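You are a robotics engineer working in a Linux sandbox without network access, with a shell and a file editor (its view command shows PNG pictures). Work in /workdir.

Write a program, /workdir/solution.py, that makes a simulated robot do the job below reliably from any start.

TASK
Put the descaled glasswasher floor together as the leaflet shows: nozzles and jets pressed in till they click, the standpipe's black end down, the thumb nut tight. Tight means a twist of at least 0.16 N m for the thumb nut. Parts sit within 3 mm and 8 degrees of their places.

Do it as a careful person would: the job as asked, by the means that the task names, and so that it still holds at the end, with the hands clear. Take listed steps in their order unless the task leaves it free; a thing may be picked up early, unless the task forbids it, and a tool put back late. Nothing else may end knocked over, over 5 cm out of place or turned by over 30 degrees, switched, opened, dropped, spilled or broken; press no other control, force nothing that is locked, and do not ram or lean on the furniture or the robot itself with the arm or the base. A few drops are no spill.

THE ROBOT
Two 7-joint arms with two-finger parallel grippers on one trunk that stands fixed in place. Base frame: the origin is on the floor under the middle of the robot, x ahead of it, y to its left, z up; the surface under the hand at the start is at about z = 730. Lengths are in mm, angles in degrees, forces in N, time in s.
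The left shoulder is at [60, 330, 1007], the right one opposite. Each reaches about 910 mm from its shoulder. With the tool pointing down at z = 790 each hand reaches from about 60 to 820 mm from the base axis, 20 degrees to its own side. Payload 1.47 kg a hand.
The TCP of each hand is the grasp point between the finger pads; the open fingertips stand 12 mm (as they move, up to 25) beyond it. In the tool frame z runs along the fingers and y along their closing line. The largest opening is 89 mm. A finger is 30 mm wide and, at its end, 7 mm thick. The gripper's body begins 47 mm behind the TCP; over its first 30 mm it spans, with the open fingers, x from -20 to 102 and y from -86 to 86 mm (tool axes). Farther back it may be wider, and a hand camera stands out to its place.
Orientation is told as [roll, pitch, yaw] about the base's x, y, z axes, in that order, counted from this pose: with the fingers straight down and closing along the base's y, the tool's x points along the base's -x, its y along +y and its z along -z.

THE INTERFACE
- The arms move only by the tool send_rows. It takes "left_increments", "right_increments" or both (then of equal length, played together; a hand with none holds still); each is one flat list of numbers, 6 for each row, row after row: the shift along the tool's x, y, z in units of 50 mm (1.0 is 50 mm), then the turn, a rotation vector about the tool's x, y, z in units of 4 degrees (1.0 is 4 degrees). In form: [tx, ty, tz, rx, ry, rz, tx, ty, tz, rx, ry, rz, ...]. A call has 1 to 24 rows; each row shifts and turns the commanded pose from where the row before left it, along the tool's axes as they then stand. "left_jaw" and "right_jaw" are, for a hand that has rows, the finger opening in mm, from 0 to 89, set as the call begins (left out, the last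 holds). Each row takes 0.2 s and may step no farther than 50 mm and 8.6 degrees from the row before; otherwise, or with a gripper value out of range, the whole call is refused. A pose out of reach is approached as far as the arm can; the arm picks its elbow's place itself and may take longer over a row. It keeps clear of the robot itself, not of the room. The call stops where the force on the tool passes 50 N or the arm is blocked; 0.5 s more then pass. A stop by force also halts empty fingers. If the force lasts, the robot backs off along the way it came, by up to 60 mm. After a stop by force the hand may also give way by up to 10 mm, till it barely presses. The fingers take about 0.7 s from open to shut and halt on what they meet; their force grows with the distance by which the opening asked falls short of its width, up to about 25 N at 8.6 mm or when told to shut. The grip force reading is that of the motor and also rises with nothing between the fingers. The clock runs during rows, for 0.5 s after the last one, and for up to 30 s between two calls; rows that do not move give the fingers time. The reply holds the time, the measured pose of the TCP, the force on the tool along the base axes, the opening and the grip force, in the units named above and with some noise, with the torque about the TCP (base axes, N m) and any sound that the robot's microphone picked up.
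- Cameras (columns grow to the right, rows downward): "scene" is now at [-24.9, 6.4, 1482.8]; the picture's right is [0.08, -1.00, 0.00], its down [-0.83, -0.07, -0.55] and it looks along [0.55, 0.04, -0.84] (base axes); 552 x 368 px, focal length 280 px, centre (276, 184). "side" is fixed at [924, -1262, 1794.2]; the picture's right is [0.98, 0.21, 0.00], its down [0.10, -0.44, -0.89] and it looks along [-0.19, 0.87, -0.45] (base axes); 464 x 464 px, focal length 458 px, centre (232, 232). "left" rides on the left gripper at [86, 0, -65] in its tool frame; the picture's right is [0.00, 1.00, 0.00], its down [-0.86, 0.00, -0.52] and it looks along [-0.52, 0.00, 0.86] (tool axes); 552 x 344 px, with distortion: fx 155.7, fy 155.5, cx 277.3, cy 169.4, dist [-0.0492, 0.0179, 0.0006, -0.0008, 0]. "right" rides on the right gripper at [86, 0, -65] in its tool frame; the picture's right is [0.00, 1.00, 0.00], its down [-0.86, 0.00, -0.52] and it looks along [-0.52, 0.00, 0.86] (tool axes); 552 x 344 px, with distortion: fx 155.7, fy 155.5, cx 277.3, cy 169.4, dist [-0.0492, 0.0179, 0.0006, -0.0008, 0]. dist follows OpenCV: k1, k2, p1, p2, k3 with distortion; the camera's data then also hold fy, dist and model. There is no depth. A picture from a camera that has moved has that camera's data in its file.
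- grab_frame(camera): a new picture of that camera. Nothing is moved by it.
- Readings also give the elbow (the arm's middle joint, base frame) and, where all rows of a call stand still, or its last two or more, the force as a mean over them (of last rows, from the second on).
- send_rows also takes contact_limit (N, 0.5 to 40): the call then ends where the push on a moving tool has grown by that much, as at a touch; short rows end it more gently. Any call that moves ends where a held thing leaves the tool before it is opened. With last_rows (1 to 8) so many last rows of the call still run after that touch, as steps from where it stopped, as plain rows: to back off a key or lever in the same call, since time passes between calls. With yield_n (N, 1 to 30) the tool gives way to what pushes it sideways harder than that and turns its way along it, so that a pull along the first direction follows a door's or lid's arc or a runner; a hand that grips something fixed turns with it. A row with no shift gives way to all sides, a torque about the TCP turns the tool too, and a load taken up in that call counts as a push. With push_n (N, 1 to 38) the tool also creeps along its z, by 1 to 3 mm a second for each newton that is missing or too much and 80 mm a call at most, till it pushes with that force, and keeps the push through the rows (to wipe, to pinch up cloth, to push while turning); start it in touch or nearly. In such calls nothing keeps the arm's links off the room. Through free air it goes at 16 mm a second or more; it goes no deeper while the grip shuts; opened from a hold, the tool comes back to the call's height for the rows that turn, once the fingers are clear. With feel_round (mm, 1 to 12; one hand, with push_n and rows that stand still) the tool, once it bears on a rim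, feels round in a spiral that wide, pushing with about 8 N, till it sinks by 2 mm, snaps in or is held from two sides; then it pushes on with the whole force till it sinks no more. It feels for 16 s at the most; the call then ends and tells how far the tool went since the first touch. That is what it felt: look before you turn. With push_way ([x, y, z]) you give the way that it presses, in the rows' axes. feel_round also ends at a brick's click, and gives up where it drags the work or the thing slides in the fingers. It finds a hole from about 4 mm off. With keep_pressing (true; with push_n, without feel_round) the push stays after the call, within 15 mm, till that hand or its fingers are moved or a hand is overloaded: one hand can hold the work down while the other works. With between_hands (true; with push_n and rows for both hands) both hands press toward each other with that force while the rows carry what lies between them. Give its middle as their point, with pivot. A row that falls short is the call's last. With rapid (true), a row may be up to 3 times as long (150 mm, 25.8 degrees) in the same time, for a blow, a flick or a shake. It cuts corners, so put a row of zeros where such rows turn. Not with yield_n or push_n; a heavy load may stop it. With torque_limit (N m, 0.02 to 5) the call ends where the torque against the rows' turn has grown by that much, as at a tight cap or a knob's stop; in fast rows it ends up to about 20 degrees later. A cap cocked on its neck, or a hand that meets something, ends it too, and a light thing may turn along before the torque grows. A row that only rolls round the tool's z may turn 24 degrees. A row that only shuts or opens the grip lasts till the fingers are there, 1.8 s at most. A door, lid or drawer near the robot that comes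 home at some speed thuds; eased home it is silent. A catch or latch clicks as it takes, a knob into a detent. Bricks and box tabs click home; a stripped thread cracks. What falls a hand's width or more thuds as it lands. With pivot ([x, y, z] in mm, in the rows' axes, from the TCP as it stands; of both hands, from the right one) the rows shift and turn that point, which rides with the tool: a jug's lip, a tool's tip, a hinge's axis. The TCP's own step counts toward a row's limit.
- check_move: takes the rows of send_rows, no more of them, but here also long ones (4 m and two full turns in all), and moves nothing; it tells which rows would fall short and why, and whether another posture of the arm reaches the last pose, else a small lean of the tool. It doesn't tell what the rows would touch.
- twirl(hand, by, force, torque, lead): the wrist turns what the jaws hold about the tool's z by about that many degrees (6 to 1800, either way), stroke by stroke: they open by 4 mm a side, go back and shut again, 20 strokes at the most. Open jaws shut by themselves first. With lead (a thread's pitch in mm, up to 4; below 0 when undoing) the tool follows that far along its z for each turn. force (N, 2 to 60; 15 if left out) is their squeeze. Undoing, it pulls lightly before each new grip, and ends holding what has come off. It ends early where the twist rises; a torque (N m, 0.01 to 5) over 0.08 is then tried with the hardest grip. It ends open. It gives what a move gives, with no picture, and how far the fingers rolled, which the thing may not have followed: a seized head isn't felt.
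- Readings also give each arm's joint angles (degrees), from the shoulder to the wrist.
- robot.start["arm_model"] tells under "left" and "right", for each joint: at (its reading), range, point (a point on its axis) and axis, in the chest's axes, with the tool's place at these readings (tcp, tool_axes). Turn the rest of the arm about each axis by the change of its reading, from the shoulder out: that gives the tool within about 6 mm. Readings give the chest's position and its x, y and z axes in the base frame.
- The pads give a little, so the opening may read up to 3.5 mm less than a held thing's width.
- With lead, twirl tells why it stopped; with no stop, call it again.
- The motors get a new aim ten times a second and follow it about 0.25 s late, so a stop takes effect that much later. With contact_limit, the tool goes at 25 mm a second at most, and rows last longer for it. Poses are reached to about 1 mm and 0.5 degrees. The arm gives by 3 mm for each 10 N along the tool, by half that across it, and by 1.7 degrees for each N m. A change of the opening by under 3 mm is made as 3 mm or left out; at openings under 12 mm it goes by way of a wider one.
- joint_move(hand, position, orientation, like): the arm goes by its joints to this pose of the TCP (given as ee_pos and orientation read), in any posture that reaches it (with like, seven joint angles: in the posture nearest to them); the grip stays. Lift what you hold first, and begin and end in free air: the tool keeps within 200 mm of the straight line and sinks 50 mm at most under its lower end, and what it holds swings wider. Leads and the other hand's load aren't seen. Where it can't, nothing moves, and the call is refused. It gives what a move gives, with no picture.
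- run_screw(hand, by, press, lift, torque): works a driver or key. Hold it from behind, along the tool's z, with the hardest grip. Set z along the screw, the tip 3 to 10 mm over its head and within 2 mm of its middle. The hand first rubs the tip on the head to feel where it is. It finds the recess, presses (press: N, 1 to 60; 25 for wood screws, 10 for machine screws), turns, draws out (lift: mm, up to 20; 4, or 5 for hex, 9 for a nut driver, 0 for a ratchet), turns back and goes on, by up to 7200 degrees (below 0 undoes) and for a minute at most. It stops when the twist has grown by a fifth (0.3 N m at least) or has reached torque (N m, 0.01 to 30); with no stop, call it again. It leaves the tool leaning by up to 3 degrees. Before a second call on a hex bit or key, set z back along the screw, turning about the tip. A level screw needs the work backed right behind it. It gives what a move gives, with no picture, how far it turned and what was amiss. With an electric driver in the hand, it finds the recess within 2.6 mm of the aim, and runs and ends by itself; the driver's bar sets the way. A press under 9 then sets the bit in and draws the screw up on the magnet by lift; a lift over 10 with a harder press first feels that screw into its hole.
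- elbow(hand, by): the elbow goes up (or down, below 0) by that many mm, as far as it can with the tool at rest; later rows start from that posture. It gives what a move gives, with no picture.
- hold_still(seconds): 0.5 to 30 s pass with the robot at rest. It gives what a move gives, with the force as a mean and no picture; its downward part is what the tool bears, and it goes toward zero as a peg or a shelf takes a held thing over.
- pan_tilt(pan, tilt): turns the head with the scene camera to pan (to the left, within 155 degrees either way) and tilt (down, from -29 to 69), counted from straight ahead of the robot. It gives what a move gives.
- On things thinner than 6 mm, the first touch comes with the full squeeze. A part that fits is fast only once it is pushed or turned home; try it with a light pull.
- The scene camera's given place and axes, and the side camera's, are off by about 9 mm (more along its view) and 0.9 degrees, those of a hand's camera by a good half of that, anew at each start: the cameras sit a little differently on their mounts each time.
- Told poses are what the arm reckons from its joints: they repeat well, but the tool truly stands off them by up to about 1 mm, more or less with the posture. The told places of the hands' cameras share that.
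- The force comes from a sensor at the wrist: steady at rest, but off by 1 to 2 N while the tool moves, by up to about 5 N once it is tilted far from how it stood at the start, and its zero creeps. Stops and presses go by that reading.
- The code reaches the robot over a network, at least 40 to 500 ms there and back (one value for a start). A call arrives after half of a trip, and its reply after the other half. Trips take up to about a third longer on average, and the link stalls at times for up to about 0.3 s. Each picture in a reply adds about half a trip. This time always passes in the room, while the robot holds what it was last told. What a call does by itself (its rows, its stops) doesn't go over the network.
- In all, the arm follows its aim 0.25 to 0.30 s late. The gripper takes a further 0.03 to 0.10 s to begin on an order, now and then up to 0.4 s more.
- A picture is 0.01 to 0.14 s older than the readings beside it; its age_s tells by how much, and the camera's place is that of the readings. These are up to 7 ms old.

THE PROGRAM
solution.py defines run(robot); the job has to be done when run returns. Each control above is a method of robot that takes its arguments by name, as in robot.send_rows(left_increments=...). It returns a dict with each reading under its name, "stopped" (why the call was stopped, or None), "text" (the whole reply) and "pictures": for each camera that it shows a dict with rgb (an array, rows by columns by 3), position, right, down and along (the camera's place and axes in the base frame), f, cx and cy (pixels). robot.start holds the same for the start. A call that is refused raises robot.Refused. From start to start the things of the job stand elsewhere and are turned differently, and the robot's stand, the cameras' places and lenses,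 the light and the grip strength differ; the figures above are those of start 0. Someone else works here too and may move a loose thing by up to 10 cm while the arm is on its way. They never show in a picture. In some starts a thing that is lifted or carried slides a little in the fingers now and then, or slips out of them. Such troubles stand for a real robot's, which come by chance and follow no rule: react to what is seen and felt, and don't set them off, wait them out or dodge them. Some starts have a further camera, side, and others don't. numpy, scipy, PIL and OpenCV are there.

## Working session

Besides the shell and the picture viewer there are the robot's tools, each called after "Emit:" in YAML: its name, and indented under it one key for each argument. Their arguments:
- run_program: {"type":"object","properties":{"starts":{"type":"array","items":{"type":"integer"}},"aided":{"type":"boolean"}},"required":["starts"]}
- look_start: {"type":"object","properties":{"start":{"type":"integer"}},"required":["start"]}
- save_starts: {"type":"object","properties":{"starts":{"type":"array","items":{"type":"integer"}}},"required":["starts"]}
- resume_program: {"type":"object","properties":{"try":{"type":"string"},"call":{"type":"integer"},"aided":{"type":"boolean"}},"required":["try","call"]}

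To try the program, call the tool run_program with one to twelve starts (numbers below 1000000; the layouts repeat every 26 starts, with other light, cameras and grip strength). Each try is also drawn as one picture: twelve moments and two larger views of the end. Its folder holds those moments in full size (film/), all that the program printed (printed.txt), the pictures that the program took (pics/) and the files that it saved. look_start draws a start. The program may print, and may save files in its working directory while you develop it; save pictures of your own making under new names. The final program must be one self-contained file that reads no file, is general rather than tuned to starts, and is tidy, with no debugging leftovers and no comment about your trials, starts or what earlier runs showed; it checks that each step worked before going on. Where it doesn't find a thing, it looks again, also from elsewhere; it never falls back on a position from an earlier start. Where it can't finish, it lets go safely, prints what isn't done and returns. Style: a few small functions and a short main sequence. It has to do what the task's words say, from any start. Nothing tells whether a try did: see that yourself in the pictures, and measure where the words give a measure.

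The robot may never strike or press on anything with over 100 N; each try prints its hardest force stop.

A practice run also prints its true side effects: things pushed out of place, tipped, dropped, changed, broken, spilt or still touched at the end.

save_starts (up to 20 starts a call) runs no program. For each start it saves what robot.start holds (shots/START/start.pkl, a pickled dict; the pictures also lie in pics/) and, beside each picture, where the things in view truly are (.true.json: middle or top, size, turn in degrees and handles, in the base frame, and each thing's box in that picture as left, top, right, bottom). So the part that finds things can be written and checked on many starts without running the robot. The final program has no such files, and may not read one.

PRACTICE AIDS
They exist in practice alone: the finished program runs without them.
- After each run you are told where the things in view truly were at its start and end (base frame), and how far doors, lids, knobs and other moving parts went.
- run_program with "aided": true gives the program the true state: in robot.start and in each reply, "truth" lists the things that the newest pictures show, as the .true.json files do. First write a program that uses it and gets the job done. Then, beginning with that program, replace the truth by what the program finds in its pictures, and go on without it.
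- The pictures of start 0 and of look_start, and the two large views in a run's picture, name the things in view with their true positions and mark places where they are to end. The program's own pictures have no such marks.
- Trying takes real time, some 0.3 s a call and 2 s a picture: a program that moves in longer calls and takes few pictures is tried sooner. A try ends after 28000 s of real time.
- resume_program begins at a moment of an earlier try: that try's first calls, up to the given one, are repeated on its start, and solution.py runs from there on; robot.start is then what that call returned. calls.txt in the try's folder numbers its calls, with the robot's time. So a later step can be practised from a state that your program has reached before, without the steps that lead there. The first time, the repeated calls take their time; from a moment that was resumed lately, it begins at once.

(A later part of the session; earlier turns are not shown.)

View /tmp/a.png

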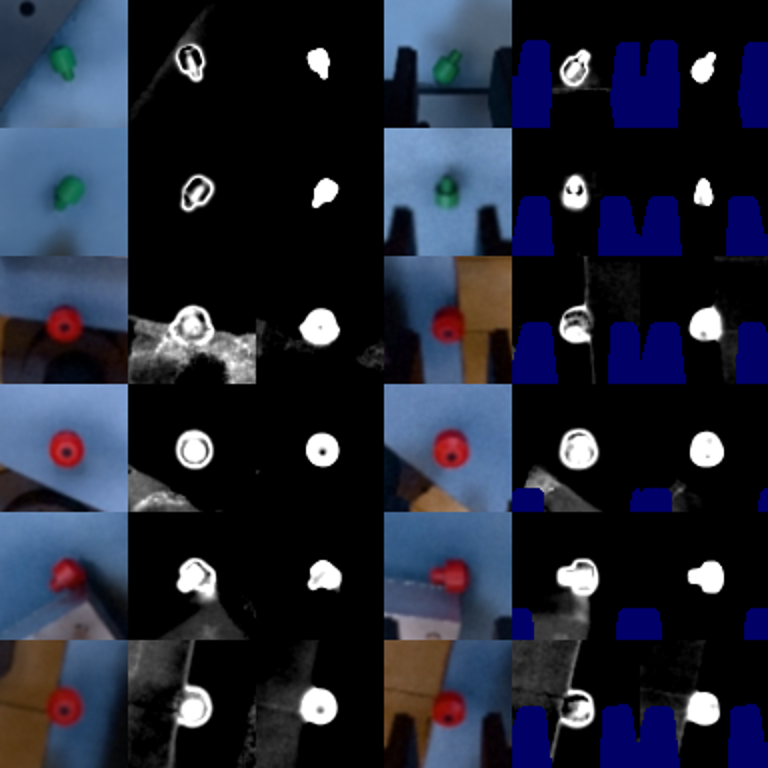

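```bash
cd /workdir/dev && wc -l s/*.py && cat build.sh ed.py && cat s/1_base.py
```

```text
  167 s/1_base.py
  380 s/2_see.py
  326 s/3_move.py
  402 s/4_job.py
   31 s/9_dbg.py
 1306 total
#!/bin/bash
# build.sh [extra file]: development build
cd /workdir/dev; cat s/[1-9]*.py $1 > ../solution.py
import sys
def sub(f, a, b, n=1):
    p='/workdir/dev/s/'+f; s=open(p).read()
    assert s.count(a)>=1, ('missing', f, a[:70])
    assert n is None or s.count(a)==n, ('count', s.count(a), f, a[:70])
    open(p,'w').write(s.replace(a,b))
B,SEE,M,J,D='1_base.py','2_see.py','3_move.py','4_job.py','9_dbg.py'
"""Puts the glasswasher floor together in the order of the leaflet.

Lengths are in mm and angles in degrees. A part's own frame has its origin in the middle of its bottom and z up its axis.
"""
from contextlib import suppress
from typing import NamedTuple

import cv2
import numpy as np
from scipy.optimize import least_squares
from scipy.spatial.transform import Rotation

TABLE, RACK, PLATE, SPINDLE = 730.0, 744.0, 765.0, 868.0
UP = np.array([0.0, 0.0, 1.0])
norm = np.linalg.norm


class Kind(NamedTuple):
    name: str
    count: int
    profile: tuple      # (height, radius) from the bottom up
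    colour: tuple       # log of red/green, blue/green and green, against the table
    seat: float         # height of its bottom when fitted
    grip: float         # the fingertips hold it this far above its bottom
    bore: float = 0
    bar: tuple = ()     # an arm's half width, thickness and holes' radius
    holes: tuple = ()   # where these holes lie along the arm


PIPE = Kind('standpipe', 1, ((0, 15), (58, 15)), (0.23, -0.18, 0.38), 737, 36, 11)
CUP = Kind('filter cup', 2, ((0, 24), (40, 24)), (0.18, -0.1, -0.1), 737, 30.5, 21)
LID = Kind('strainer lid', 2, ((0, 20), (7, 20), (7, 26), (11, 26), (11, 7), (23, 7)), (-0.5, 0.32, -0.35), 770, 13)
BUSH = Kind('bush', 1, ((0, 16), (15, 16)), (0.46, -1.35, -0.18), 785, 4, 5.5)
WASH = Kind('wash arm', 1, ((0, 22), (18, 22)), (0.15, -0.1, 0.25), 800, 4, 5.5, (15, 14, 4.45), (-115, -60, 60, 115))
NOZZLE = Kind('nozzle', 4, ((0, 3.3), (1.2, 4.4), (8, 4.4), (8, 9), (17, 9), (20, 5.4)), (1.3, 0, -1), 806, 10.3)
SPACER = Kind('spacer', 1, ((0, 13), (14, 13)), (0.18, 0.03, -1.15), 818, 3, 5.5)
RINSE = Kind('rinse arm', 1, ((0, 17), (17, 17)), (0.2, -0.15, 0.45), 832, 4, 5.5, (10, 13, 3.6), (-112, -55, 55, 112))
JET = Kind('jet', 4, ((0, 2.5), (1.2, 3.5), (8, 3.5), (8, 7), (17, 7), (20, 4.2)), (-0.68, -0.41, -0.31), 837, 10.9)
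WASHER = Kind('washer', 1, ((0, 14.5), (8, 14.5)), (1.43, -0.14, -0.94), 849, 2, 5.5)
NUT = Kind('thumb nut', 1, ((0, 16), (16, 16)), (0.24, -0.16, 0.13), 857, 4, 5.2)
KINDS = PIPE, CUP, LID, BUSH, WASH, NOZZLE, SPACER, RINSE, JET, WASHER, NUT
SMALL, CARRIER = {WASH: NOZZLE, RINSE: JET}, {NOZZLE: WASH, JET: RINSE}
CUP_HOLES, PIPE_HOLE = ((100, -85), (-100, -85)), (90, 85)


class Trouble(Exception):
    """A step that did not work."""


# ---------------------------------------------------------------- geometry

def wrap(angle, period=360):
    return (angle + period / 2) % period - period / 2


def way(heading):
    return np.array([np.cos(np.radians(heading)), np.sin(np.radians(heading)), 0.0])


def heading_of(v):
    return np.degrees(np.arctan2(v[1], v[0]))


def turned(vector):
    return Rotation.from_rotvec(vector, degrees=True).as_matrix()


def tool_axes(heading, lean=0.0):
    """Tool pointing down with its camera toward the heading, then leaning its tip that way."""
    return turned(heading * UP) @ np.diag([1.0, -1.0, -1.0]) @ turned([0, lean, 0])


def tool_angles(axes):
    """The tool's heading, and the rotation vector that tips it from straight down."""
    swing = np.array([axes[1, 2], -axes[0, 2], 0])
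    swing *= np.degrees(np.arctan2(norm(swing), -axes[2, 2])) / (norm(swing) + 1e-12)
    return heading_of(turned(-swing) @ axes[:, 0]), swing


def fingertip(opening):
    """How far the fingertips stand beyond the TCP."""
    return np.sqrt(55 ** 2 - (opening / 2 - 9) ** 2) - 30.15


def circle(centre, radius, n=24):
    """A curve is an array of rows [point, tangent]."""
    a = np.arange(n) * 2 * np.pi / n
    out = np.column_stack([np.cos(a), np.sin(a), 0 * a])
    return np.stack([centre + radius * out, np.cross(UP, out)], 1)


def segment(a, b, step):
    a, b = np.array(a, float), np.array(b, float)
    n = int(norm(b - a) / step) + 1
    t = (np.arange(n)[:, None] + 0.5) / n
    return np.stack([a + t * (b - a), 0 * t + (b - a) / norm(b - a)], 1)


def rectangle(x, y, z, step=10):
    corners = [[-x, -y, z], [x, -y, z], [x, y, z], [-x, y, z], [-x, -y, z]]
    return np.vstack([segment(a, b, step) for a, b in zip(corners, corners[1:])])


def moved(curve, origin, frame):
    return curve @ frame.T + [origin, [0, 0, 0]]


def placed(curve, x, y, heading):
    return moved(curve, [x, y, 0], turned(heading * UP))


def outline(kind, eye, filled=()):
    """The edges that a part shows to a point, all in its own frame. Some holes of an arm may be filled."""
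    z, r = np.array(kind.profile, float).T
    curves = [circle([0, 0, h], radius, int(10 + 1.5 * radius)) for h, radius in kind.profile]
    for (a, radius), (b, above) in zip(kind.profile, kind.profile[1:]):
        if b - a > 3 and radius == above and norm(eye[:2]) > radius:
            for side in (1, -1):
                out = radius * way(heading_of(eye) + side * np.degrees(np.arccos(radius / norm(eye[:2]))))
                curves.append(segment(out + a * UP, out + b * UP, 3))
    curve = np.vstack(curves)
    rays = (eye - curve[:, 0]) / norm(eye - curve[:, 0], axis=1, keepdims=True)
    probes = curve[:, None, 0] + np.array([-30, -15, -8, -4, -2, -0.7, 0.7, 2, 4, 8, 15, 30])[:, None] * rays[:, None]
    hidden = (norm(probes[..., :2], axis=2) < np.interp(probes[..., 2], z, r, 0, 0) - 0.1).any(1)
    top = z[-1] * (eye[2] > 0)
    curves = [curve[~hidden & (curve[:, 0, 2] != top)], curve[curve[:, 0, 2] == top]]
    if kind.bore:
        curves.append(circle([0, 0, top], kind.bore, int(10 + 1.5 * kind.bore)))
    if kind.bar:
        half, thick, bore = kind.bar
        low = rectangle(135, half, 0)
        bar = np.vstack([rectangle(135, half, thick), low[np.sum((eye - low[:, 0]) * np.cross(low[:, 1], UP), 1) > 20]])
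        curves = curves[1:] + [bar[abs(bar[:, 0, 0]) > r[0] + 4]]
        for x in kind.holes:
            foot = np.array([x, 0, thick - 8])
            head = outline(SMALL[kind], eye - foot)[::2] + [foot, [0, 0, 0]]
            curves.append(head[head[:, 0, 2] >= thick] if x in filled else circle([x, 0, thick], bore, 14))
    return np.vstack(curves)


class Part:
    """A part at rest on a level: upright (tilt 0), lying with its top toward the heading (90) or upside down (180)."""

    def __init__(self, kind, x, y, heading=0.0, tilt=0, level=TABLE):
        self.kind, self.x, self.y, self.heading, self.tilt, self.level = kind, x, y, heading, tilt, level
        self.length, self.radius = np.max(kind.profile, 0)
        self.frame = turned(heading * UP) @ turned([0, tilt, 0])
        self.middle = np.array([x, y, level + (self.radius if tilt == 90 else self.length / 2)])
        self.origin = self.middle - self.length / 2 * self.frame[:, 2]

    def at(self, x, y, heading):
        return Part(self.kind, x, y, heading, self.tilt, self.level)

    def blocks(self):
        """Level outlines with everything of the part under them."""
        top = 2 * self.middle[2] - self.level
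        if self.tilt == 90:
            shapes = [rectangle(self.length / 2, self.radius, top, 2)]
        else:
            shapes = [circle([0, 0, top], self.radius)]
        if self.kind.bar:
            shapes.append(rectangle(135, self.kind.bar[0], self.level + self.kind.bar[1], 4))
        return [placed(shape, self.x, self.y, self.heading) for shape in shapes]


FLOOR = np.vstack([rectangle(150, 140, PLATE), circle([0, 0, PLATE], 31.8), circle([*PIPE_HOLE, PLATE], 15.3),
                   *[circle([*hole, PLATE], 24.6) for hole in CUP_HOLES]])
```

```bash
cd /workdir/dev && cat s/2_see.py
```

```text
# ---------------------------------------------------------------- pictures

# A hand's eye: the camera's shift and turn on its mount, how far bright things bloom, and the arm's offset from its readings.
SHIFT, TURN, BLOOM, OFFSET = slice(0, 3), slice(3, 6), 6, slice(7, 9)


class View:
    """A picture of a hand's camera, with the gripper masked out."""

    def __init__(self, picture, hand, opening):
        self.hand, self.opening = hand, opening
        self.rgb = cv2.GaussianBlur(picture['rgb'].astype(np.float32), (0, 0), 0.6)
        self.focal = np.array([picture['f'], picture.get('fy', picture['f'])])
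        self.middle = np.array([picture['cx'], picture['cy']])
        self.dist = picture.get('dist', np.zeros(5))
        self.told = np.array(picture['position'], float)
        self.told_axes = np.column_stack([picture[k] for k in ('right', 'down', 'along')])
        self.axes = self.told_axes @ hand.mount_axes.T
        self.mask_gripper()
        table = self.rgb[(self.free > 0) & (self.rgb[..., 2] > self.rgb[..., 0] + 12)]
        tones = np.log((self.rgb + 8) / ((np.median(table, 0) if len(table) else 120) + 8))
        self.tones = np.float32(tones @ [[1, 0, 0], [-1, -1, 1], [0, 1, 0]])

    def mask_gripper(self):
        self.free = np.ones(self.rgb.shape[:2], np.float32)
        self.free[-80:] = 0
        for side in (1, -1):
            for low, high, thick in ((0, 19, 7), (19, 40, 13), (40, 70, 45)):
                corners = [[x, side * (self.opening / 2 + y), fingertip(self.opening) - z]
                           for x in (-15, 15) for y in (0, thick) for z in (low, high)]
                self.hide(self.tcp() + corners @ self.axes.T)

    def hide(self, points):
        hull = cv2.convexHull(np.round(self.pixel(points)).astype(np.int32))
        cv2.fillConvexPoly(self.free, hull, 0)
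        cv2.polylines(self.free, [hull], True, 0, 4)

    def tcp(self):
        return self.told + [*self.hand.eye[OFFSET], 0] - self.axes @ self.hand.mount

    def camera(self):
        """The camera's true place and axes."""
        eye = self.hand.eye
        return self.told + [*eye[OFFSET], 0] + self.told_axes @ eye[SHIFT], self.told_axes @ turned(eye[TURN])

    def pixel(self, points):
        place, axes = self.camera()
        d = (points - place) @ axes
        depth = np.maximum(d[..., 2], 0.35 * norm(d, axis=-1))
        x, y = d[..., 0] / depth, d[..., 1] / depth
        k1, k2, p1, p2, k3 = self.dist
        r2 = x * x + y * y
        gain = 1 + r2 * (k1 + r2 * (k2 + r2 * k3)) + 2 * (p1 * y + p2 * x)
        return np.stack([x * gain + p2 * r2, y * gain + p1 * r2], -1) * self.focal + self.middle

    @staticmethod
    def read(image, pixels):
        values = cv2.remap(image, np.float32(pixels).reshape(-1, pixels.shape[-2], 2), None, cv2.INTER_LINEAR)
        return values.reshape(pixels.shape[:-1] + image.shape[2:])

    def normals(self, curve):
        pixels = self.pixel(curve[:, 0])
        along = self.pixel(curve[:, 0] + 0.1 * curve[:, 1]) - pixels
        along /= norm(along, axis=1, keepdims=True) + 1e-9
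        return pixels, along[:, ::-1] * [1, -1]

    def contrast(self, curve):
        """How much the picture changes across a curve, from 0 to 1."""
        pixels, normals = self.normals(curve)
        seen = self.read(self.free, pixels) > 0.99
        change = norm(self.read(self.rgb, pixels + normals) - self.read(self.rgb, pixels - normals), axis=1)
        return np.sum(np.minimum(change / 30, 1)[seen]) / max(seen.sum(), 0.3 * len(seen))

    def edges(self, curve, reach):
        """For each point of a curve: the nearest strong edge, its normal to the dark side and its weight (nan if hidden)."""
        pixels, normals = self.normals(curve)
        steps = np.arange(-reach - 0.75, reach + 0.8, 0.25)
        across = pixels[:, None] + steps[:, None] * normals[:, None]
        aside = normals[:, None, ::-1] * [0.7, -0.7]
        colours = sum(self.read(self.rgb, across + k * aside) for k in (-1, 0, 1)) / 3
        change, steps = colours[:, 4:] - colours[:, :-4], steps[3:-3]
        slope = norm(change, axis=2)
        a, b, c = slope[:, :-2], slope[:, 1:-1], slope[:, 2:]
        peaks = b * ((b >= a) & (b > c)) * np.exp(-0.5 * (steps / reach) ** 2)
        best = np.arange(len(curve)), peaks.argmax(1)
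        shift = steps[best[1]] + 0.125 * np.clip((a - c)[best] / np.minimum((a - 2 * b + c)[best], -1e-6), -1, 1)
        weights = np.where(self.read(self.free, across).min(1) > 0.99, np.clip((peaks[best] - 2) / 12, 0, 1), np.nan)
        darker = np.where(change[:, 1:-1][best].sum(1) < 0, 1, -1)
        return pixels + shift[:, None] * normals, darker[:, None] * normals, weights


def fit(views, model, start, slack, reaches=(3, 2, 1.5)):
    """Fits a shape to the edges seen; model(view, values) gives that view's curve as a function of the values.

    Gives the values and, for each view, the share of the curve that was found."""
    values = start = np.array(start, float)
    for reach in reaches:
        shapes = [model(view, values) for view in views]
        found = [view.edges(shape(values), reach) for view, shape in zip(views, shapes)]
        weights = np.nan_to_num(np.concatenate([weight for _, _, weight in found]))

        def misses(v):
            return [np.sum((view.pixel(shape(v)[:, 0]) - pixels) * normals, 1) + view.hand.eye[BLOOM]
                    for view, shape, (pixels, normals, _) in zip(views, shapes, found)]

        def errors(step):
            return np.r_[weights * np.concatenate(misses(values + step)), 0.3 * (values + step - start) / slack]

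        values = values + least_squares(errors, 0 * values, loss='cauchy', f_scale=0.2 * reach, max_nfev=12).x
    return values, np.array([np.nansum(weight * (abs(miss) < 0.7)) / max(np.isfinite(weight).sum(), 0.3 * len(weight))
                             for miss, (_, _, weight) in zip(misses(values), found)])


def fit_part(views, kind, pose, start, slack, reaches=(3, 1.5, 1.5), filled=(), focus=None):
    """Fits pose(values) -> (origin, frame) of a part. Blur lets small parts look a little thinner or thicker."""
    length, radius = np.max(kind.profile, 0)

    def model(view, values):
        origin, frame = pose(values[:-1])
        curve = outline(kind, frame.T @ (view.camera()[0] - origin), filled)
        if focus is not None:
            curve = np.vstack([curve] + 5 * [curve[abs(curve[:, 0, 0] - focus) < 26]])
        swell = (curve - length / 2 * UP) * [[0 if kind.bar else 1 / max(radius, 10)], [0]]
        return lambda v: moved(curve + v[-1] * swell, *pose(v[:-1]))

    values, found = fit(views, model, [*start, -0.1], np.r_[slack, 0.5], reaches)
    return values[:-1], found


def fit_floor(views, floor, reaches=(3, 2, 1.5)):
    return fit(views, lambda view, _: lambda v: placed(FLOOR, *v), floor, np.array([3, 3, 1]), reaches)


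def calibrate(views, hands, floor):
    """Fits the plate's place together with each hand's eye."""
    def model(view, _):
        def shape(v):
            view.hand.eye = v[3:].reshape(2, 9)[hands.index(view.hand)]
            return placed(FLOOR, *v[:3])
        return shape

    slack = np.r_[20, 20, 10, [3, 3, 6, 0.4, 0.4, 0.4, 0.3, 0.5, 0.5] * 2]
    fits = [fit(views, model, np.r_[floor + a * UP, np.zeros(18)], slack, (8, 5, 3, 2, 1.5, 1.5)) for a in (0, 90, 180, 270)]
    values, found = max(fits, key=lambda result: result[1].sum())
    print('CAL', values, found, np.array([r[1].mean() for r in fits]))  # dbg
    if found.min() < 0.3:
        raise Trouble('the floor plate was not found')
    hands[0].eye, hands[1].eye = values[3:].reshape(2, 9)
    return values[:3]


# ---------------------------------------------------------------- the table from above

CELL = 2.0
GRID = np.stack(np.meshgrid(np.arange(200, 1060, CELL), np.arange(-750, 750, CELL), indexing='ij'), -1)


def cells(points):
    return np.clip(np.round((points[..., :2] - GRID[0, 0]) / CELL), 0, np.array(GRID.shape[:2]) - 1).astype(np.int32)


def disc(radius):
    size = int(radius / CELL)
    return np.uint8(norm(np.mgrid[-size:size + 1, -size:size + 1], axis=0) * CELL <= radius)


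def relief(blocks):
    """A map of heights."""
    heights = np.zeros(GRID.shape[:2], np.float32)
    for block in sorted(blocks, key=lambda block: block[0, 0, 2]):
        cv2.fillConvexPoly(heights, cv2.convexHull(cells(block[:, 0])[:, ::-1].copy()), block[0, 0, 2])
    return heights


def from_above(views, z):
    """The level z as all views show it together: its colours, and its edges by their doubled angle."""
    points = np.dstack([GRID, np.full(GRID.shape[:2], z)])[::4, ::4]
    total = np.zeros(GRID.shape[:2] + (6,), np.float32)
    for view in views:
        rays = (points - view.told) / norm(points - view.told, axis=2, keepdims=True)
        coarse = np.dstack([view.pixel(points), rays[..., 2] ** 4 * (rays @ view.told_axes[:, 2] > 0.4)])
        fine = view.read(np.float32(coarse), np.mgrid[:GRID.shape[1], :GRID.shape[0]].T / 4)
        weight = view.read(view.free, fine[..., :2]) * fine[..., 2]
        colours = view.read(view.tones, fine[..., :2])
        dx, dy = np.gradient(colours * np.float32([0.8, 0.8, 1.7]), axis=(0, 1))
        edges = np.sum((dx + 1j * dy) ** 2, 2)
        edges /= abs(edges) + 0.01
        total += weight[..., None] * np.dstack([colours, edges.real, edges.imag, np.ones_like(weight)])
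    colours = np.where(total[..., 5:] > 0.01, total[..., :3] / (total[..., 5:] + 1e-9), 9)
    return colours, total[..., 3:5] / (total[..., 5:] + 0.02)


def likeness(colours, colour):
    return np.exp(-0.5 * np.sum(((colours - colour) / (np.array([0.2, 0.2, 0.5]) + 0.25 * np.abs(colour))) ** 2, -1))


def gathered(image, curve, weights=1.0):
    """For each cell: the mean of the image along the curve, placed there."""
    offsets = np.round(curve[:, 0, :2] / CELL).astype(int)
    size = abs(offsets).max(0)
    stencil = np.zeros(2 * size + 1)
    np.add.at(stencil, tuple((offsets + size).T), weights / len(curve))
    return cv2.filter2D(np.float32(image), -1, stencil, borderType=cv2.BORDER_CONSTANT)


def search(level, rim, face, colour, headings=(0,)):
    """For each cell: how well a thing with that rim and coloured face shows there, and at which heading."""
    colours, edges = level
    alike = likeness(colours, colour)
    best, angle = np.zeros((2,) + GRID.shape[:2])
    for heading in headings:
        curve = placed(rim, 0, 0, heading)
        across = -(curve[:, 1, 0] + 1j * curve[:, 1, 1]) ** 2
        score = gathered(edges[..., 0], curve, across.real) + gathered(edges[..., 1], curve, across.imag)
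        score *= gathered(alike, placed(face, 0, 0, heading))
        best, angle = np.maximum(best, score), np.where(score > best, heading, angle)
    return np.array([best, angle])


def peak(scores, angles, allowed=1):
    cell = np.unravel_index((scores * allowed).argmax(), scores.shape)
    return (scores * allowed)[cell], np.r_[GRID[cell], angles[cell]]


def find_table(views):
    colours, _ = from_above(views, TABLE)
    blue = cv2.morphologyEx(np.uint8(norm(colours[..., :2], axis=2) < 0.2) * (colours[..., 2] > -1), cv2.MORPH_OPEN, disc(6))
    patches = cv2.findContours(blue, cv2.RETR_EXTERNAL, cv2.CHAIN_APPROX_SIMPLE)[0]
    patches = [patch for patch in patches if cv2.contourArea(patch) * CELL ** 2 > 150 ** 2]
    if not patches:
        raise Trouble('the table was not found')
    return cv2.fillConvexPoly(0 * blue, cv2.convexHull(np.vstack(patches)), 1)


def find_floor(views, headings):
    colours, edges = from_above(views, PLATE)
    level = colours, cv2.GaussianBlur(edges, (0, 0), 1.5)
    return peak(*search(level, FLOOR, rectangle(130, 50, 0), (0.15, -0.1, 0.3), headings))[1]


def find_leaflet(views, free):
    """The standing leaflet, as steps that rise from the foot of its front."""
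    foot, face = segment([0, -210, 0], [0, 210, 0], 4), segment([9, -210, 0], [9, 210, 0], 4)
    colours, edges = from_above(views, TABLE + 2)
    level = colours, cv2.GaussianBlur(edges, (0, 0), 1)
    score, place = peak(*search(level, foot, face, (0.45, -0.35, 0.15), np.arange(-40, 40, 1.5)), free)
    print('LEAF', place, round(score, 2))  # dbg
    if score < 0.05:
        raise Trouble('the leaflet was not found')
    return [placed(rectangle(97 * (1 - k / 20), 215, TABLE + 13.3 * (k + 1), 4) + [[97, 0, 0], [0, 0, 0]], *place) for k in range(20)]


def find_rack(views, free):
    rim = rectangle(115, 45, RACK, 4)
    edges = np.vstack([rim] + [circle([x, y, 0], 4.5, 10) for x in (-90, -30, 30, 90) for y in (-25, 25)])
    score, place = peak(*search(from_above(views, RACK), edges, rectangle(100, 10, 0), (0.08, -0.02, -0.3), range(0, 180, 2)), free)
    print('RACK', place, round(score, 2))  # dbg
    return [placed(rim, *place)] if score > 0.15 else []


def part_scores(views, kind, level):
    length, radius = np.max(kind.profile, 0)
    if kind.bar:
        rim = np.vstack([rectangle(135, kind.bar[0], 0, 5), circle([0, 0, 0], radius), circle([0, 0, 0], kind.bore, 12)])
        face = rectangle(130, kind.bar[0] - 5, 0)
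        return search(from_above(views, level + kind.bar[1]), rim, face, kind.colour, np.arange(0, 180, 1.5))
    if kind in CARRIER:
        rim, face = circle([0, 0, 0], radius), circle([0, 0, 0], radius / 2)
        return search(from_above(views, level + (13 if kind is NOZZLE else 8)), rim, face, kind.colour)
    top, inner = (11, 7) if kind is LID else (length, kind.bore)
    rim = np.vstack([circle([0, 0, 0], r, int(2 * r) + 6) for r in (radius, inner)])
    return search(from_above(views, level + top), rim, circle([0, 0, 0], (radius + inner) / 2), kind.colour)


def find_parts(views, kinds, levels, fallen):
    """Finds one part for each entry of kinds, the clearest first. Kinds that fell are sought above the table, too."""
    scores = {(kind, level): part_scores(views, kind, level) * room for kind in set(kinds)
              for level, room in levels.items() if level == TABLE or kind in fallen}
    kinds, parts, free = list(kinds), [], 1
    while kinds:
        kind, level = max((key for key in scores if key[0] in kinds), key=lambda key: peak(*scores[key], free)[0] * (2 if key[0].bar else 1))
        score, place = peak(*scores[kind, level], free)
        if score < 0.08:
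            break
        kinds.remove(kind)
        parts.append(Part(kind, *place, level=level))
        free = free * (cv2.dilate(relief(parts[-1].blocks()), disc(6)) == 0)
        parts[-1].score = score  # dbg
    for part in parts: part.second = peak(*scores[part.kind, TABLE], free)[0]  # dbg
    return parts


# ---------------------------------------------------------------- parts from close by

def shadow(view, part, corner, size):
    """The share of each pixel of a patch that a part covers."""
    rings = view.pixel(np.array([moved(circle([0, 0, h], r, 16), part.origin, part.frame)[:, 0] for h, r in part.kind.profile]))
    rings = np.round((rings - corner + 0.5) * 4 - 0.5).astype(np.int32)
    image = np.zeros((4 * size, 4 * size), np.float32)
    for a, b in zip(rings, rings[1:]):
        cv2.fillConvexPoly(image, cv2.convexHull(np.vstack([a, b])), 1)
    return cv2.GaussianBlur(cv2.resize(image, (size, size), interpolation=cv2.INTER_AREA), (0, 0), 1)


def find_rest(views, part, size=64):
    """Tells from its coloured patch whether a part stands, lies or is upside down."""
    patches = []
    for view in views:
        corner = np.round(view.pixel(part.middle)).astype(int) - size // 2
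        pixels = corner + np.mgrid[:size, :size].T
        off = norm(view.read(view.tones, pixels)[..., :2] - part.kind.colour[:2], axis=2) / norm(part.kind.colour[:2])
        patches.append((view, corner, np.clip(1.6 - 1.8 * off, 0, 1), view.read(view.free, pixels)))

    def miss(place, tilt):
        guess = Part(part.kind, *place, tilt, part.level)
        return np.concatenate([((shadow(view, guess, corner, size) - seen) * free).ravel() for view, corner, seen, free in patches])

    results = []
    for tilt, heading in [(0, 0), (180, 0)] + [(90, a) for a in range(0, 360, 45)]:
        place = np.array([part.x, part.y, heading], float)
        for _ in range(7):
            slopes = np.column_stack([(miss(place + d, tilt) - miss(place - d, tilt)) / 2 for d in np.diag([1, 1, 8.0])])
            place -= np.linalg.solve(slopes.T @ slopes + 0.1 * np.eye(3), slopes.T @ miss(place, tilt)) * [1, 1, 8]
        results.append((np.sum(miss(place, tilt) ** 2), *place, tilt))
    print('  REST', [(round(float(r[0])), r[4], int(r[3] % 360)) for r in sorted(results)[:6]])  # dbg
    return Part(part.kind, *min(results)[1:], part.level)


def refine(views, part, reaches):
    """Fits a resting part to the edges. Gives it with the share of its outline that the last view shows."""
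    def pose(v):
        return part.at(*v).origin, part.at(*v).frame

    turns = part.kind.bar or part.tilt == 90
    place, found = fit_part(views, part.kind, pose, [part.x, part.y, part.heading], [3, 3, 8 if turns else 0.01], reaches)
    return part.at(*place), found[-1]


def shows_bore(view, part):
    """The head of a nozzle or jet has a dark bore; its stem has none."""
    part, _ = refine([view], Part(part.kind, part.x, part.y, level=part.level), (2, 1.5))
    middle, ring = (view.read(view.rgb.max(2), view.pixel(circle(part.origin + part.length * UP, radius, 16)[:, 0]))
                    for radius in (np.linspace(0, 1.4, 16)[:, None], part.radius / 2))
    print('  BORE', round(float(middle.min() / np.median(ring)), 2))  # dbg
    return middle.min() < 0.88 * np.median(ring)


def locate(views, part):
    """Measures how a loose part rests; the last view has to show it there."""
    if part.kind in CARRIER:
        part = find_rest(views, part)
        if part.tilt != 90:
            part = Part(part.kind, part.x, part.y, 0, 0 if shows_bore(views[-1], part) else 180, part.level)
        part, found = refine(views, part, (2, 1.5))
    else:
        part, found = refine(views[-1:], part, (5, 3, 1.5))
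    print('  LOCATE', part.kind.name, part.tilt, np.array([part.x, part.y, part.heading]), np.array([found]), part.level)  # dbg
    if found < 0.35:
        raise Trouble(f'the {part.kind.name} is not where it was')
    return part


def measure_arm(view, arm, filled, focus=None):
    """An arm on the spindle turns freely and may stay tipped a little."""
    def pose(v):
        frame = turned(v[2] * UP) @ turned([0, v[3], 0])
        return np.array([v[0], v[1], arm.level + 9 + 0.25 * abs(v[3])]) - 9 * frame[:, 2], frame

    curve, fits = outline(arm.kind, arm.frame.T @ (view.told - arm.origin), filled), []
    for tip in (0, -2.5, 2.5):
        start = max(([arm.x, arm.y, arm.heading + a, tip] for a in np.arange(-25, 25, 0.5)),
                    key=lambda v: view.contrast(moved(curve, *pose(v))))
        fits.append(fit_part([view], arm.kind, pose, start, [0.7, 0.7, 5, 1.5], (2, 1.5, 1.5), filled, focus))
    values, found = max(fits, key=lambda result: result[1][0] - 0.01 * abs(result[0][3]))
    print('  ARM', values, found, [(round(float(v[3]), 1), round(float(f[0]), 2)) for v, f in fits])  # dbg
    if found[0] < 0.2:
        raise Trouble(f'the {arm.kind.name} does not show on the spindle')
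    return arm.at(*values[:3])
```

```bash
cd /workdir/dev && cat s/3_move.py
```

```text
# ---------------------------------------------------------------- the hands

class Hand:
    """One arm. It keeps track of the commanded pose, on which all rows build."""

    def __init__(self, robot, side):
        self.robot, self.side, self.sign = robot, side, 1 if side == 'left' else -1
        self.shoulder = np.array([60, 330 * self.sign, 1007.0])
        self.home = np.array([400, 450 * self.sign, 1000.0])
        self.eye, self.grip, self.fallen = np.zeros(9), None, {}
        self.reset_posture()
        self.read(robot.hold_still(seconds=0.5))
        picture = robot.grab_frame(camera=side)['pictures'][side]
        self.mount = self.seen_axes.T @ (picture['position'] - self.seen)
        self.mount_axes = self.seen_axes.T @ np.column_stack([picture[k] for k in ('right', 'down', 'along')])

    def read(self, reply, anew=True):
        self.reply = reply
        self.seen = np.add(reply[self.side + '_ee_pos'], [*self.eye[OFFSET], 0])
        angles = Rotation.from_euler('xyz', reply[self.side + '_orientation'], degrees=True)
        self.seen_axes = angles.as_matrix() @ np.diag([-1.0, 1.0, -1.0])
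        self.force = np.array(reply[self.side + '_contact_force'], float)
        self.opening = reply[self.side + '_opening']
        if anew:
            self.at, self.axes, self.count = self.seen, self.seen_axes, 1
        elif norm(self.force) < 1.5:
            self.count = min(self.count + 1, 8)
            self.at = self.at + (self.seen - self.at) / self.count
            self.axes = self.axes @ turned(Rotation.from_matrix(self.axes.T @ self.seen_axes).as_rotvec(degrees=True) / self.count)
        trace(self)  # dbg

    def reset_posture(self):
        self.read(self.robot.joint_move(hand=self.side, position=self.home.tolist(), orientation=[0, 0, 180],
                                        like=[-19, -22, 0, 133, 0, 68, -19]))

    def look(self):
        self.follow([(self.at, self.axes)] * 2)
        view = View(self.robot.grab_frame(camera=self.side)['pictures'][self.side], self, self.opening)
        keep(view)  # dbg
        return view

    def follow(self, poses, jaw=None, **options):
        """Plays a list of (place, axes) as rows. Gives False where a touch that was asked for ended them."""
        if jaw is not None:
            options[self.side + '_jaw'] = float(np.clip(jaw, 0, 89))
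        for first in range(0, len(poses), 24):
            rows = []
            for at, axes in poses[first:first + 24]:
                rows += [*self.axes.T @ (at - self.at) / 50, *Rotation.from_matrix(self.axes.T @ axes).as_rotvec(degrees=True) / 4]
                self.at, self.axes = at, axes
            reply = self.robot.send_rows(**{self.side + '_increments': [float(x) for x in rows]}, **options)
            ended = reply['stopped'] or ('out of reach' in reply['text'] and 'out of reach')
            self.read(reply, anew=ended or 'push_n' in options)
            if self.grip and self.opening < self.grip.width - 4.5:
                kind = self.grip.kind
                self.fallen[kind], self.grip = self.grip.where(), None
                raise Trouble(f'the {kind.name} slipped out of the fingers')
            if ended and not {'contact_limit', 'push_n'} & set(options):
                raise Trouble(ended)
            if ended:
                return False
        return True

    def path(self, at, axes, step=45, start=None, longer=0):
        """A straight way, turning so that the camera never passes between the hand and the shoulder."""
        ends = []
        for place, (heading, swing) in ((self.at if start is None else start, tool_angles(self.axes)), (at, tool_angles(axes))):
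            azimuth = heading_of(place - self.shoulder)
            ends.append(np.r_[place, azimuth + wrap(heading - azimuth), swing])
        change = ends[1] - ends[0]
        n = int(max((norm(change[:3]) + longer) / step, norm(change[3:]) / 7)) + 1
        return [(q[:3], turned(q[4:]) @ tool_axes(q[3])) for q in np.linspace(*ends, n + 1)[1:]]

    def go(self, at, axes=None, step=45, **options):
        return self.follow(self.path(np.array(at, float), self.axes if axes is None else axes, step), **options)

    def jaw(self, opening):
        self.follow([(self.at, self.axes)] * 2, jaw=opening)

    def release(self, gap=12):
        self.grip = None
        self.jaw(self.opening + gap)

    def strain(self, at, axes):
        """What poses cost the arm; no end of it where they are out of reach."""
        flange = at - 247 * axes[..., 2] - self.shoulder
        aside = flange - np.sum(flange * axes[..., 2], -1, keepdims=True) * axes[..., 2]
        stretch = norm(flange - 76 * aside / norm(aside, axis=-1, keepdims=True), axis=-1)
        twist = abs(wrap(heading_of(axes[..., 0].T) - heading_of(flange.T)))
        beyond = (stretch - 600) / 20, (300 - stretch) / 70, (-self.sign * at[..., 1] - 100) / 120, twist / 110
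        cost = np.sum(np.maximum(beyond, 0) ** 2, 0)
        return np.where((stretch > 644) | (stretch < 150) | (twist > 155), np.inf, cost)

    def within_reach(self, at, axes):
        """The place, drawn toward the shoulder as far as it takes to reach it."""
        places = at - np.arange(0, 60, 2)[:, None] * way(heading_of(at - self.shoulder))
        return places[np.isfinite(self.strain(places, np.array(30 * [axes]))).argmax()]


def gripper_points(opening):
    """Points all over the gripper's underside, in the tool's frame."""
    fingers = [[x, side * (opening / 2 + y), fingertip(opening) - z] for side in (1, -1) for x in (-15, -7.5, 0, 7.5, 15)
               for y, z in ((0, 0), (7, 0), (12, 19), (14, 35), (20, 42), (27, 48), (35, 54), (42, 58))]
    palm = [[x, y, -47] for x in range(-20, 103, 10) for y in range(-40, 41, 10) if x <= 20 or abs(y) <= 30]
    wrist = [circle([0, 0, -z], radius, 30)[:, 0] for z, radius in ((75, 50), (110, 55), (150, 65), (200, 90), (247, 125))]
    return np.vstack([fingers, palm, *wrist])


class Room:
    """The heights of all that is in the way, with several margins."""

    def __init__(self, blocks):
        heights = np.maximum(relief(blocks), TABLE - 20)
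        self.maps = np.array([cv2.dilate(heights, disc(margin)) + margin / 2 for margin in (2, 4, 8, 14)])

    def crowding(self, points):
        i, j = np.moveaxis(cells(points), -1, 0)
        return np.tensordot([20, 2, 0.6, 0.2], np.sqrt((points[..., 2] < self.maps[:, i, j]).sum(-1)), 1)

    def cost(self, hand, at, axes, points):
        return hand.strain(at, axes) + self.crowding(at[..., None, :] + points @ np.swapaxes(axes, -1, -2))


class Grip:
    """How a part sits in a hand. The pads close on the vertical through a point, their lowest corner level with it."""

    def __init__(self, hand, part, point, width, heading, lean):
        self.hand, self.kind, self.tilt, self.width, self.lean = hand, part.kind, part.tilt, width, lean
        axes = tool_axes(heading, lean)
        at = point + (15 - lean / 3) * np.sin(np.radians(lean)) * UP - axes @ [-lean / 3, 0, fingertip(width)]
        self.origin, self.frame = axes.T @ (part.origin - at), axes.T @ part.frame

    @classmethod
    def upright(cls, hand, kind, lean):
        part = Part(kind, 0, 0)
        return cls(hand, part, part.origin + kind.grip * UP, 2 * np.interp(kind.grip + 1, *np.transpose(kind.profile)), 0, lean)

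    def pose(self, origin, frame):
        """The tool's pose that puts the part there."""
        axes = frame @ self.frame.T
        return origin - axes @ self.origin, axes

    def cost(self, room, origin, frame, top, gap=12):
        """The cost of holding the part there, and of bringing its bottom down from the height top."""
        at, axes = self.pose(origin, frame)
        return room.cost(self.hand, at, axes, gripper_points(self.width + gap)) + self.hand.strain(at + (top - origin[2]) * UP, axes)

    def points(self):
        part = Part(self.kind, 0, 0, level=0)
        rims = np.vstack(part.blocks())[:, 0]
        return self.origin + np.vstack([rims, rims * [1, 1, 0], [[0, 0, 0]]]) @ self.frame.T

    def where(self):
        return self.hand.seen + self.hand.seen_axes @ self.origin

    def go(self, origin, frame, **options):
        return self.hand.go(*self.pose(origin, frame), **options)

    def measure(self):
        """Looks where the part sits between the pads. Gives the view, with the part masked out."""
        view = self.hand.look()

        def pose(v):
            return view.tcp() + view.axes @ (self.origin + self.frame[:, :2] @ v), view.axes @ self.frame

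        shift, found = fit_part([view], self.kind, pose, [0, 0], [5, 1])
        print('  HELD', self.kind.name, shift, found)  # dbg
        self.origin = self.origin + self.frame[:, :2] @ shift
        view.hide(view.tcp() + self.points() @ view.axes.T)
        return view


# ---------------------------------------------------------------- the workplace

class Bench:
    """What is known of the table and all on it."""

    def __init__(self, robot):
        self.left, self.right = self.hands = [Hand(robot, side) for side in ('left', 'right')]
        self.floor = self.table = None
        self.calibrated, self.rounds = False, 0
        self.others, self.loose, self.fitted, self.angles = [], [], [], {}

    def site(self, kind, spot=(0, 0)):
        """A part in its place: spot is given on the plate or, for nozzles and jets, on their arm."""
        heading = self.angles.get(CARRIER.get(kind, kind), self.floor[2])
        x, y, _ = self.floor + turned(heading * UP) @ [*spot, 0]
        return Part(kind, x, y, heading, level=kind.seat)

    def open_spots(self, kind):
        spots = {PIPE: [PIPE_HOLE], CUP: CUP_HOLES, LID: CUP_HOLES}.get(kind, [(0, 0)])
        if kind in CARRIER:
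            spots = [(x, 0) for x in CARRIER[kind].holes]
        return [spot for spot in spots if (kind, spot) not in self.fitted]

    def missing(self):
        return [kind for kind in KINDS for _ in self.open_spots(kind)]

    def fallen(self):
        """Where parts that are still missing have left the fingers."""
        return {kind: place for hand in self.hands for kind, place in hand.fallen.items() if self.open_spots(kind)}

    def spindle(self):
        return np.r_[self.floor[:2], SPINDLE]

    def floor_blocks(self, without=()):
        shapes = rectangle(150, 140, PLATE, 4), circle([0, 0, 785], 30), circle([0, 0, SPINDLE], 5)
        parts = [self.site(*entry) for entry in self.fitted if entry[0] not in without]
        return [placed(shape, *self.floor) for shape in shapes] + [block for part in parts for block in part.blocks()]

    def blocks(self, without=()):
        loose = [block for part in self.loose if part not in without for block in part.blocks()]
        return self.floor_blocks(without) + self.others + loose

    def free(self, blocks, margin=0):
        return cv2.dilate(self.table, disc(10)) * (cv2.dilate(relief(blocks), disc(margin)) == 0)

    def travel(self, hand, at, axes, jaw=None, alone=True):
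        """Moves a hand up, across and down, by the lowest way that is clear."""
        other = self.right if hand is self.left else self.left
        if alone:
            self.park(other)
        room = Room(self.blocks())
        points = np.vstack([gripper_points(hand.opening), gripper_points(jaw or hand.opening)] + ([hand.grip.points()] if hand.grip else []))
        rises = range(0, 300, 25)
        for up, down, back in sorted(((a, b, c) for a in rises for b in rises for c in (0, 80, 160)), key=lambda r: r @ np.array([1, 1, 2])):
            start, end = hand.within_reach(hand.at + up * UP, hand.axes), at + down * UP
            if up and room.cost(hand, start, hand.axes, points) > 50:
                continue
            poses = [(start, hand.axes)] + hand.path(end, axes, 45, start, 3.2 * back)
            places, frames = (np.array(x) for x in zip(*poses))
            places[:, 0] -= back * np.sin(np.linspace(0, np.pi, len(poses)))
            swept = places[:, None] + points @ np.swapaxes(frames, 1, 2)
            if np.isfinite(hand.strain(places[1:], frames[1:]).sum()) and not room.crowding(np.linspace(swept[:-1], swept[1:], 4)).any():
                break
        else:
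            raise Trouble('there is no clear way')
        print('  WAY', up, down, back)  # dbg
        if up:
            hand.follow([(hand.at + 15 * UP, hand.axes)] + hand.path(start, hand.axes, start=hand.at + 15 * UP))
        hand.follow(list(zip(places, frames))[1:], jaw=jaw)
        if down:
            hand.go(at)

    def park(self, hand):
        if norm(hand.at - hand.home) > 20:
            self.travel(hand, hand.home, tool_axes(0), alone=False)
        if abs(hand.reply[hand.side + '_joint angles'][2]) > 15:
            hand.reset_posture()

    def look_at(self, point, distance, hands=None, turn=0):
        """Looks down at a point, the camera turned aside from the arm's direction by about that much."""
        room, points, options = Room(self.blocks()), gripper_points(70), []
        for hand in hands or self.hands:
            azimuth = heading_of(point - hand.shoulder)
            for off, lean, slant in ((a, b, c) for a in range(-135, 136, 15) for b in (0, 15, 30, 45) for c in (10, 20, 32)):
                axes = tool_axes(azimuth + turn + off, lean)
                at = point - axes @ (distance * turned([0, -slant, 0])[:, 2] + hand.mount)
                cost = room.cost(hand, at, axes, points) + 3 * room.crowding(at - 10 * UP + points @ axes.T)
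                options.append((cost + abs(off) / 15 + abs(slant - lean - 15) / 15 + norm(at - hand.at) / 400, hand, at, axes))
        cost, hand, at, axes = min(options, key=lambda option: option[0])
        if cost > 40:
            raise Trouble('there is no place to look from')
        self.travel(hand, at, axes, jaw=70)
        return hand.look()

    def read_arm(self, view, kind, focus=None):
        filled = [spot[0] for small, spot in self.fitted if small is SMALL[kind]]
        arm = measure_arm(view, self.site(kind), filled, focus)
        self.angles[kind] = arm.heading
        return arm

    def overview(self):
        views = []
        for hand in self.hands:
            self.park(hand)
        for hand in self.hands:
            for y, lean in ((500, 0), (410, 30), (130, 30)):
                hand.go([530 - 30 * (self.rounds % 3), hand.sign * y, 955], tool_axes(-90 * hand.sign, lean), jaw=89)
                views.append(hand.look())
            hand.go(hand.home, tool_axes(0))
        self.rounds += 1
        return views

    def meet(self):
        """Finds the plate and the leaflet roughly, then measures the plate and the cameras from close by."""
        views = self.overview()
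        self.table, self.floor = find_table(views), find_floor(views, range(0, 180, 3))
        self.others = find_leaflet(views, self.free(self.floor_blocks(), 4))
        middle = np.r_[self.floor[:2], PLATE]
        close = [self.look_at(middle + [0, aside, 0], 240, [hand], turn) for hand in self.hands
                 for aside, turn in ((130, 70), (-130, 70), (-130, -70), (130, -70))]
        before, self.floor = self.floor, calibrate(close, self.hands, find_floor(close, range(0, 180, 3)))
        for hand in self.hands:
            hand.read(hand.reply)
        if norm(self.floor[:2] - before[:2]) > 15:
            views = self.overview()
        self.take_stock(views + close)
        self.calibrated = True

    def survey(self, extra):
        """Looks the table over again, and from so many places more."""
        views = self.overview()
        floor, found = fit_floor(views, find_floor(views, self.floor[2] + np.arange(-30, 31, 3)), (4, 2, 1.5))
        print('REFLOOR', floor - self.floor, found)  # dbg
        if norm(floor - self.floor) > 2:
            self.angles = {kind: angle + floor[2] - self.floor[2] for kind, angle in self.angles.items()}
            self.floor = floor
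        for place in self.fallen().values():
            views += [self.look_at(np.r_[place[:2], TABLE + 20], 230, turn=turn) for turn in (70, -70)]
        for angle in np.arange(extra) * 137.5:
            views.append(self.look_at(np.r_[self.floor[:2], TABLE] + way(angle) * [150, 350, 0], 260, turn=60 * np.sin(angle)))
        self.take_stock(views)

    def take_stock(self, views):
        for view in views:
            view.mask_gripper()
        self.table = find_table(views)
        self.others = find_leaflet(views, self.free(self.floor_blocks()))
        self.others += find_rack(views, self.free(self.floor_blocks() + self.others))
        blocks = self.floor_blocks() + self.others
        levels = {level: cv2.erode(np.uint8(relief(blocks) == level), disc(4)) for level in (RACK, PLATE)}
        self.loose = find_parts(views, self.missing(), {TABLE: self.free(blocks), **levels}, self.fallen())
        stock(self)  # dbg
```

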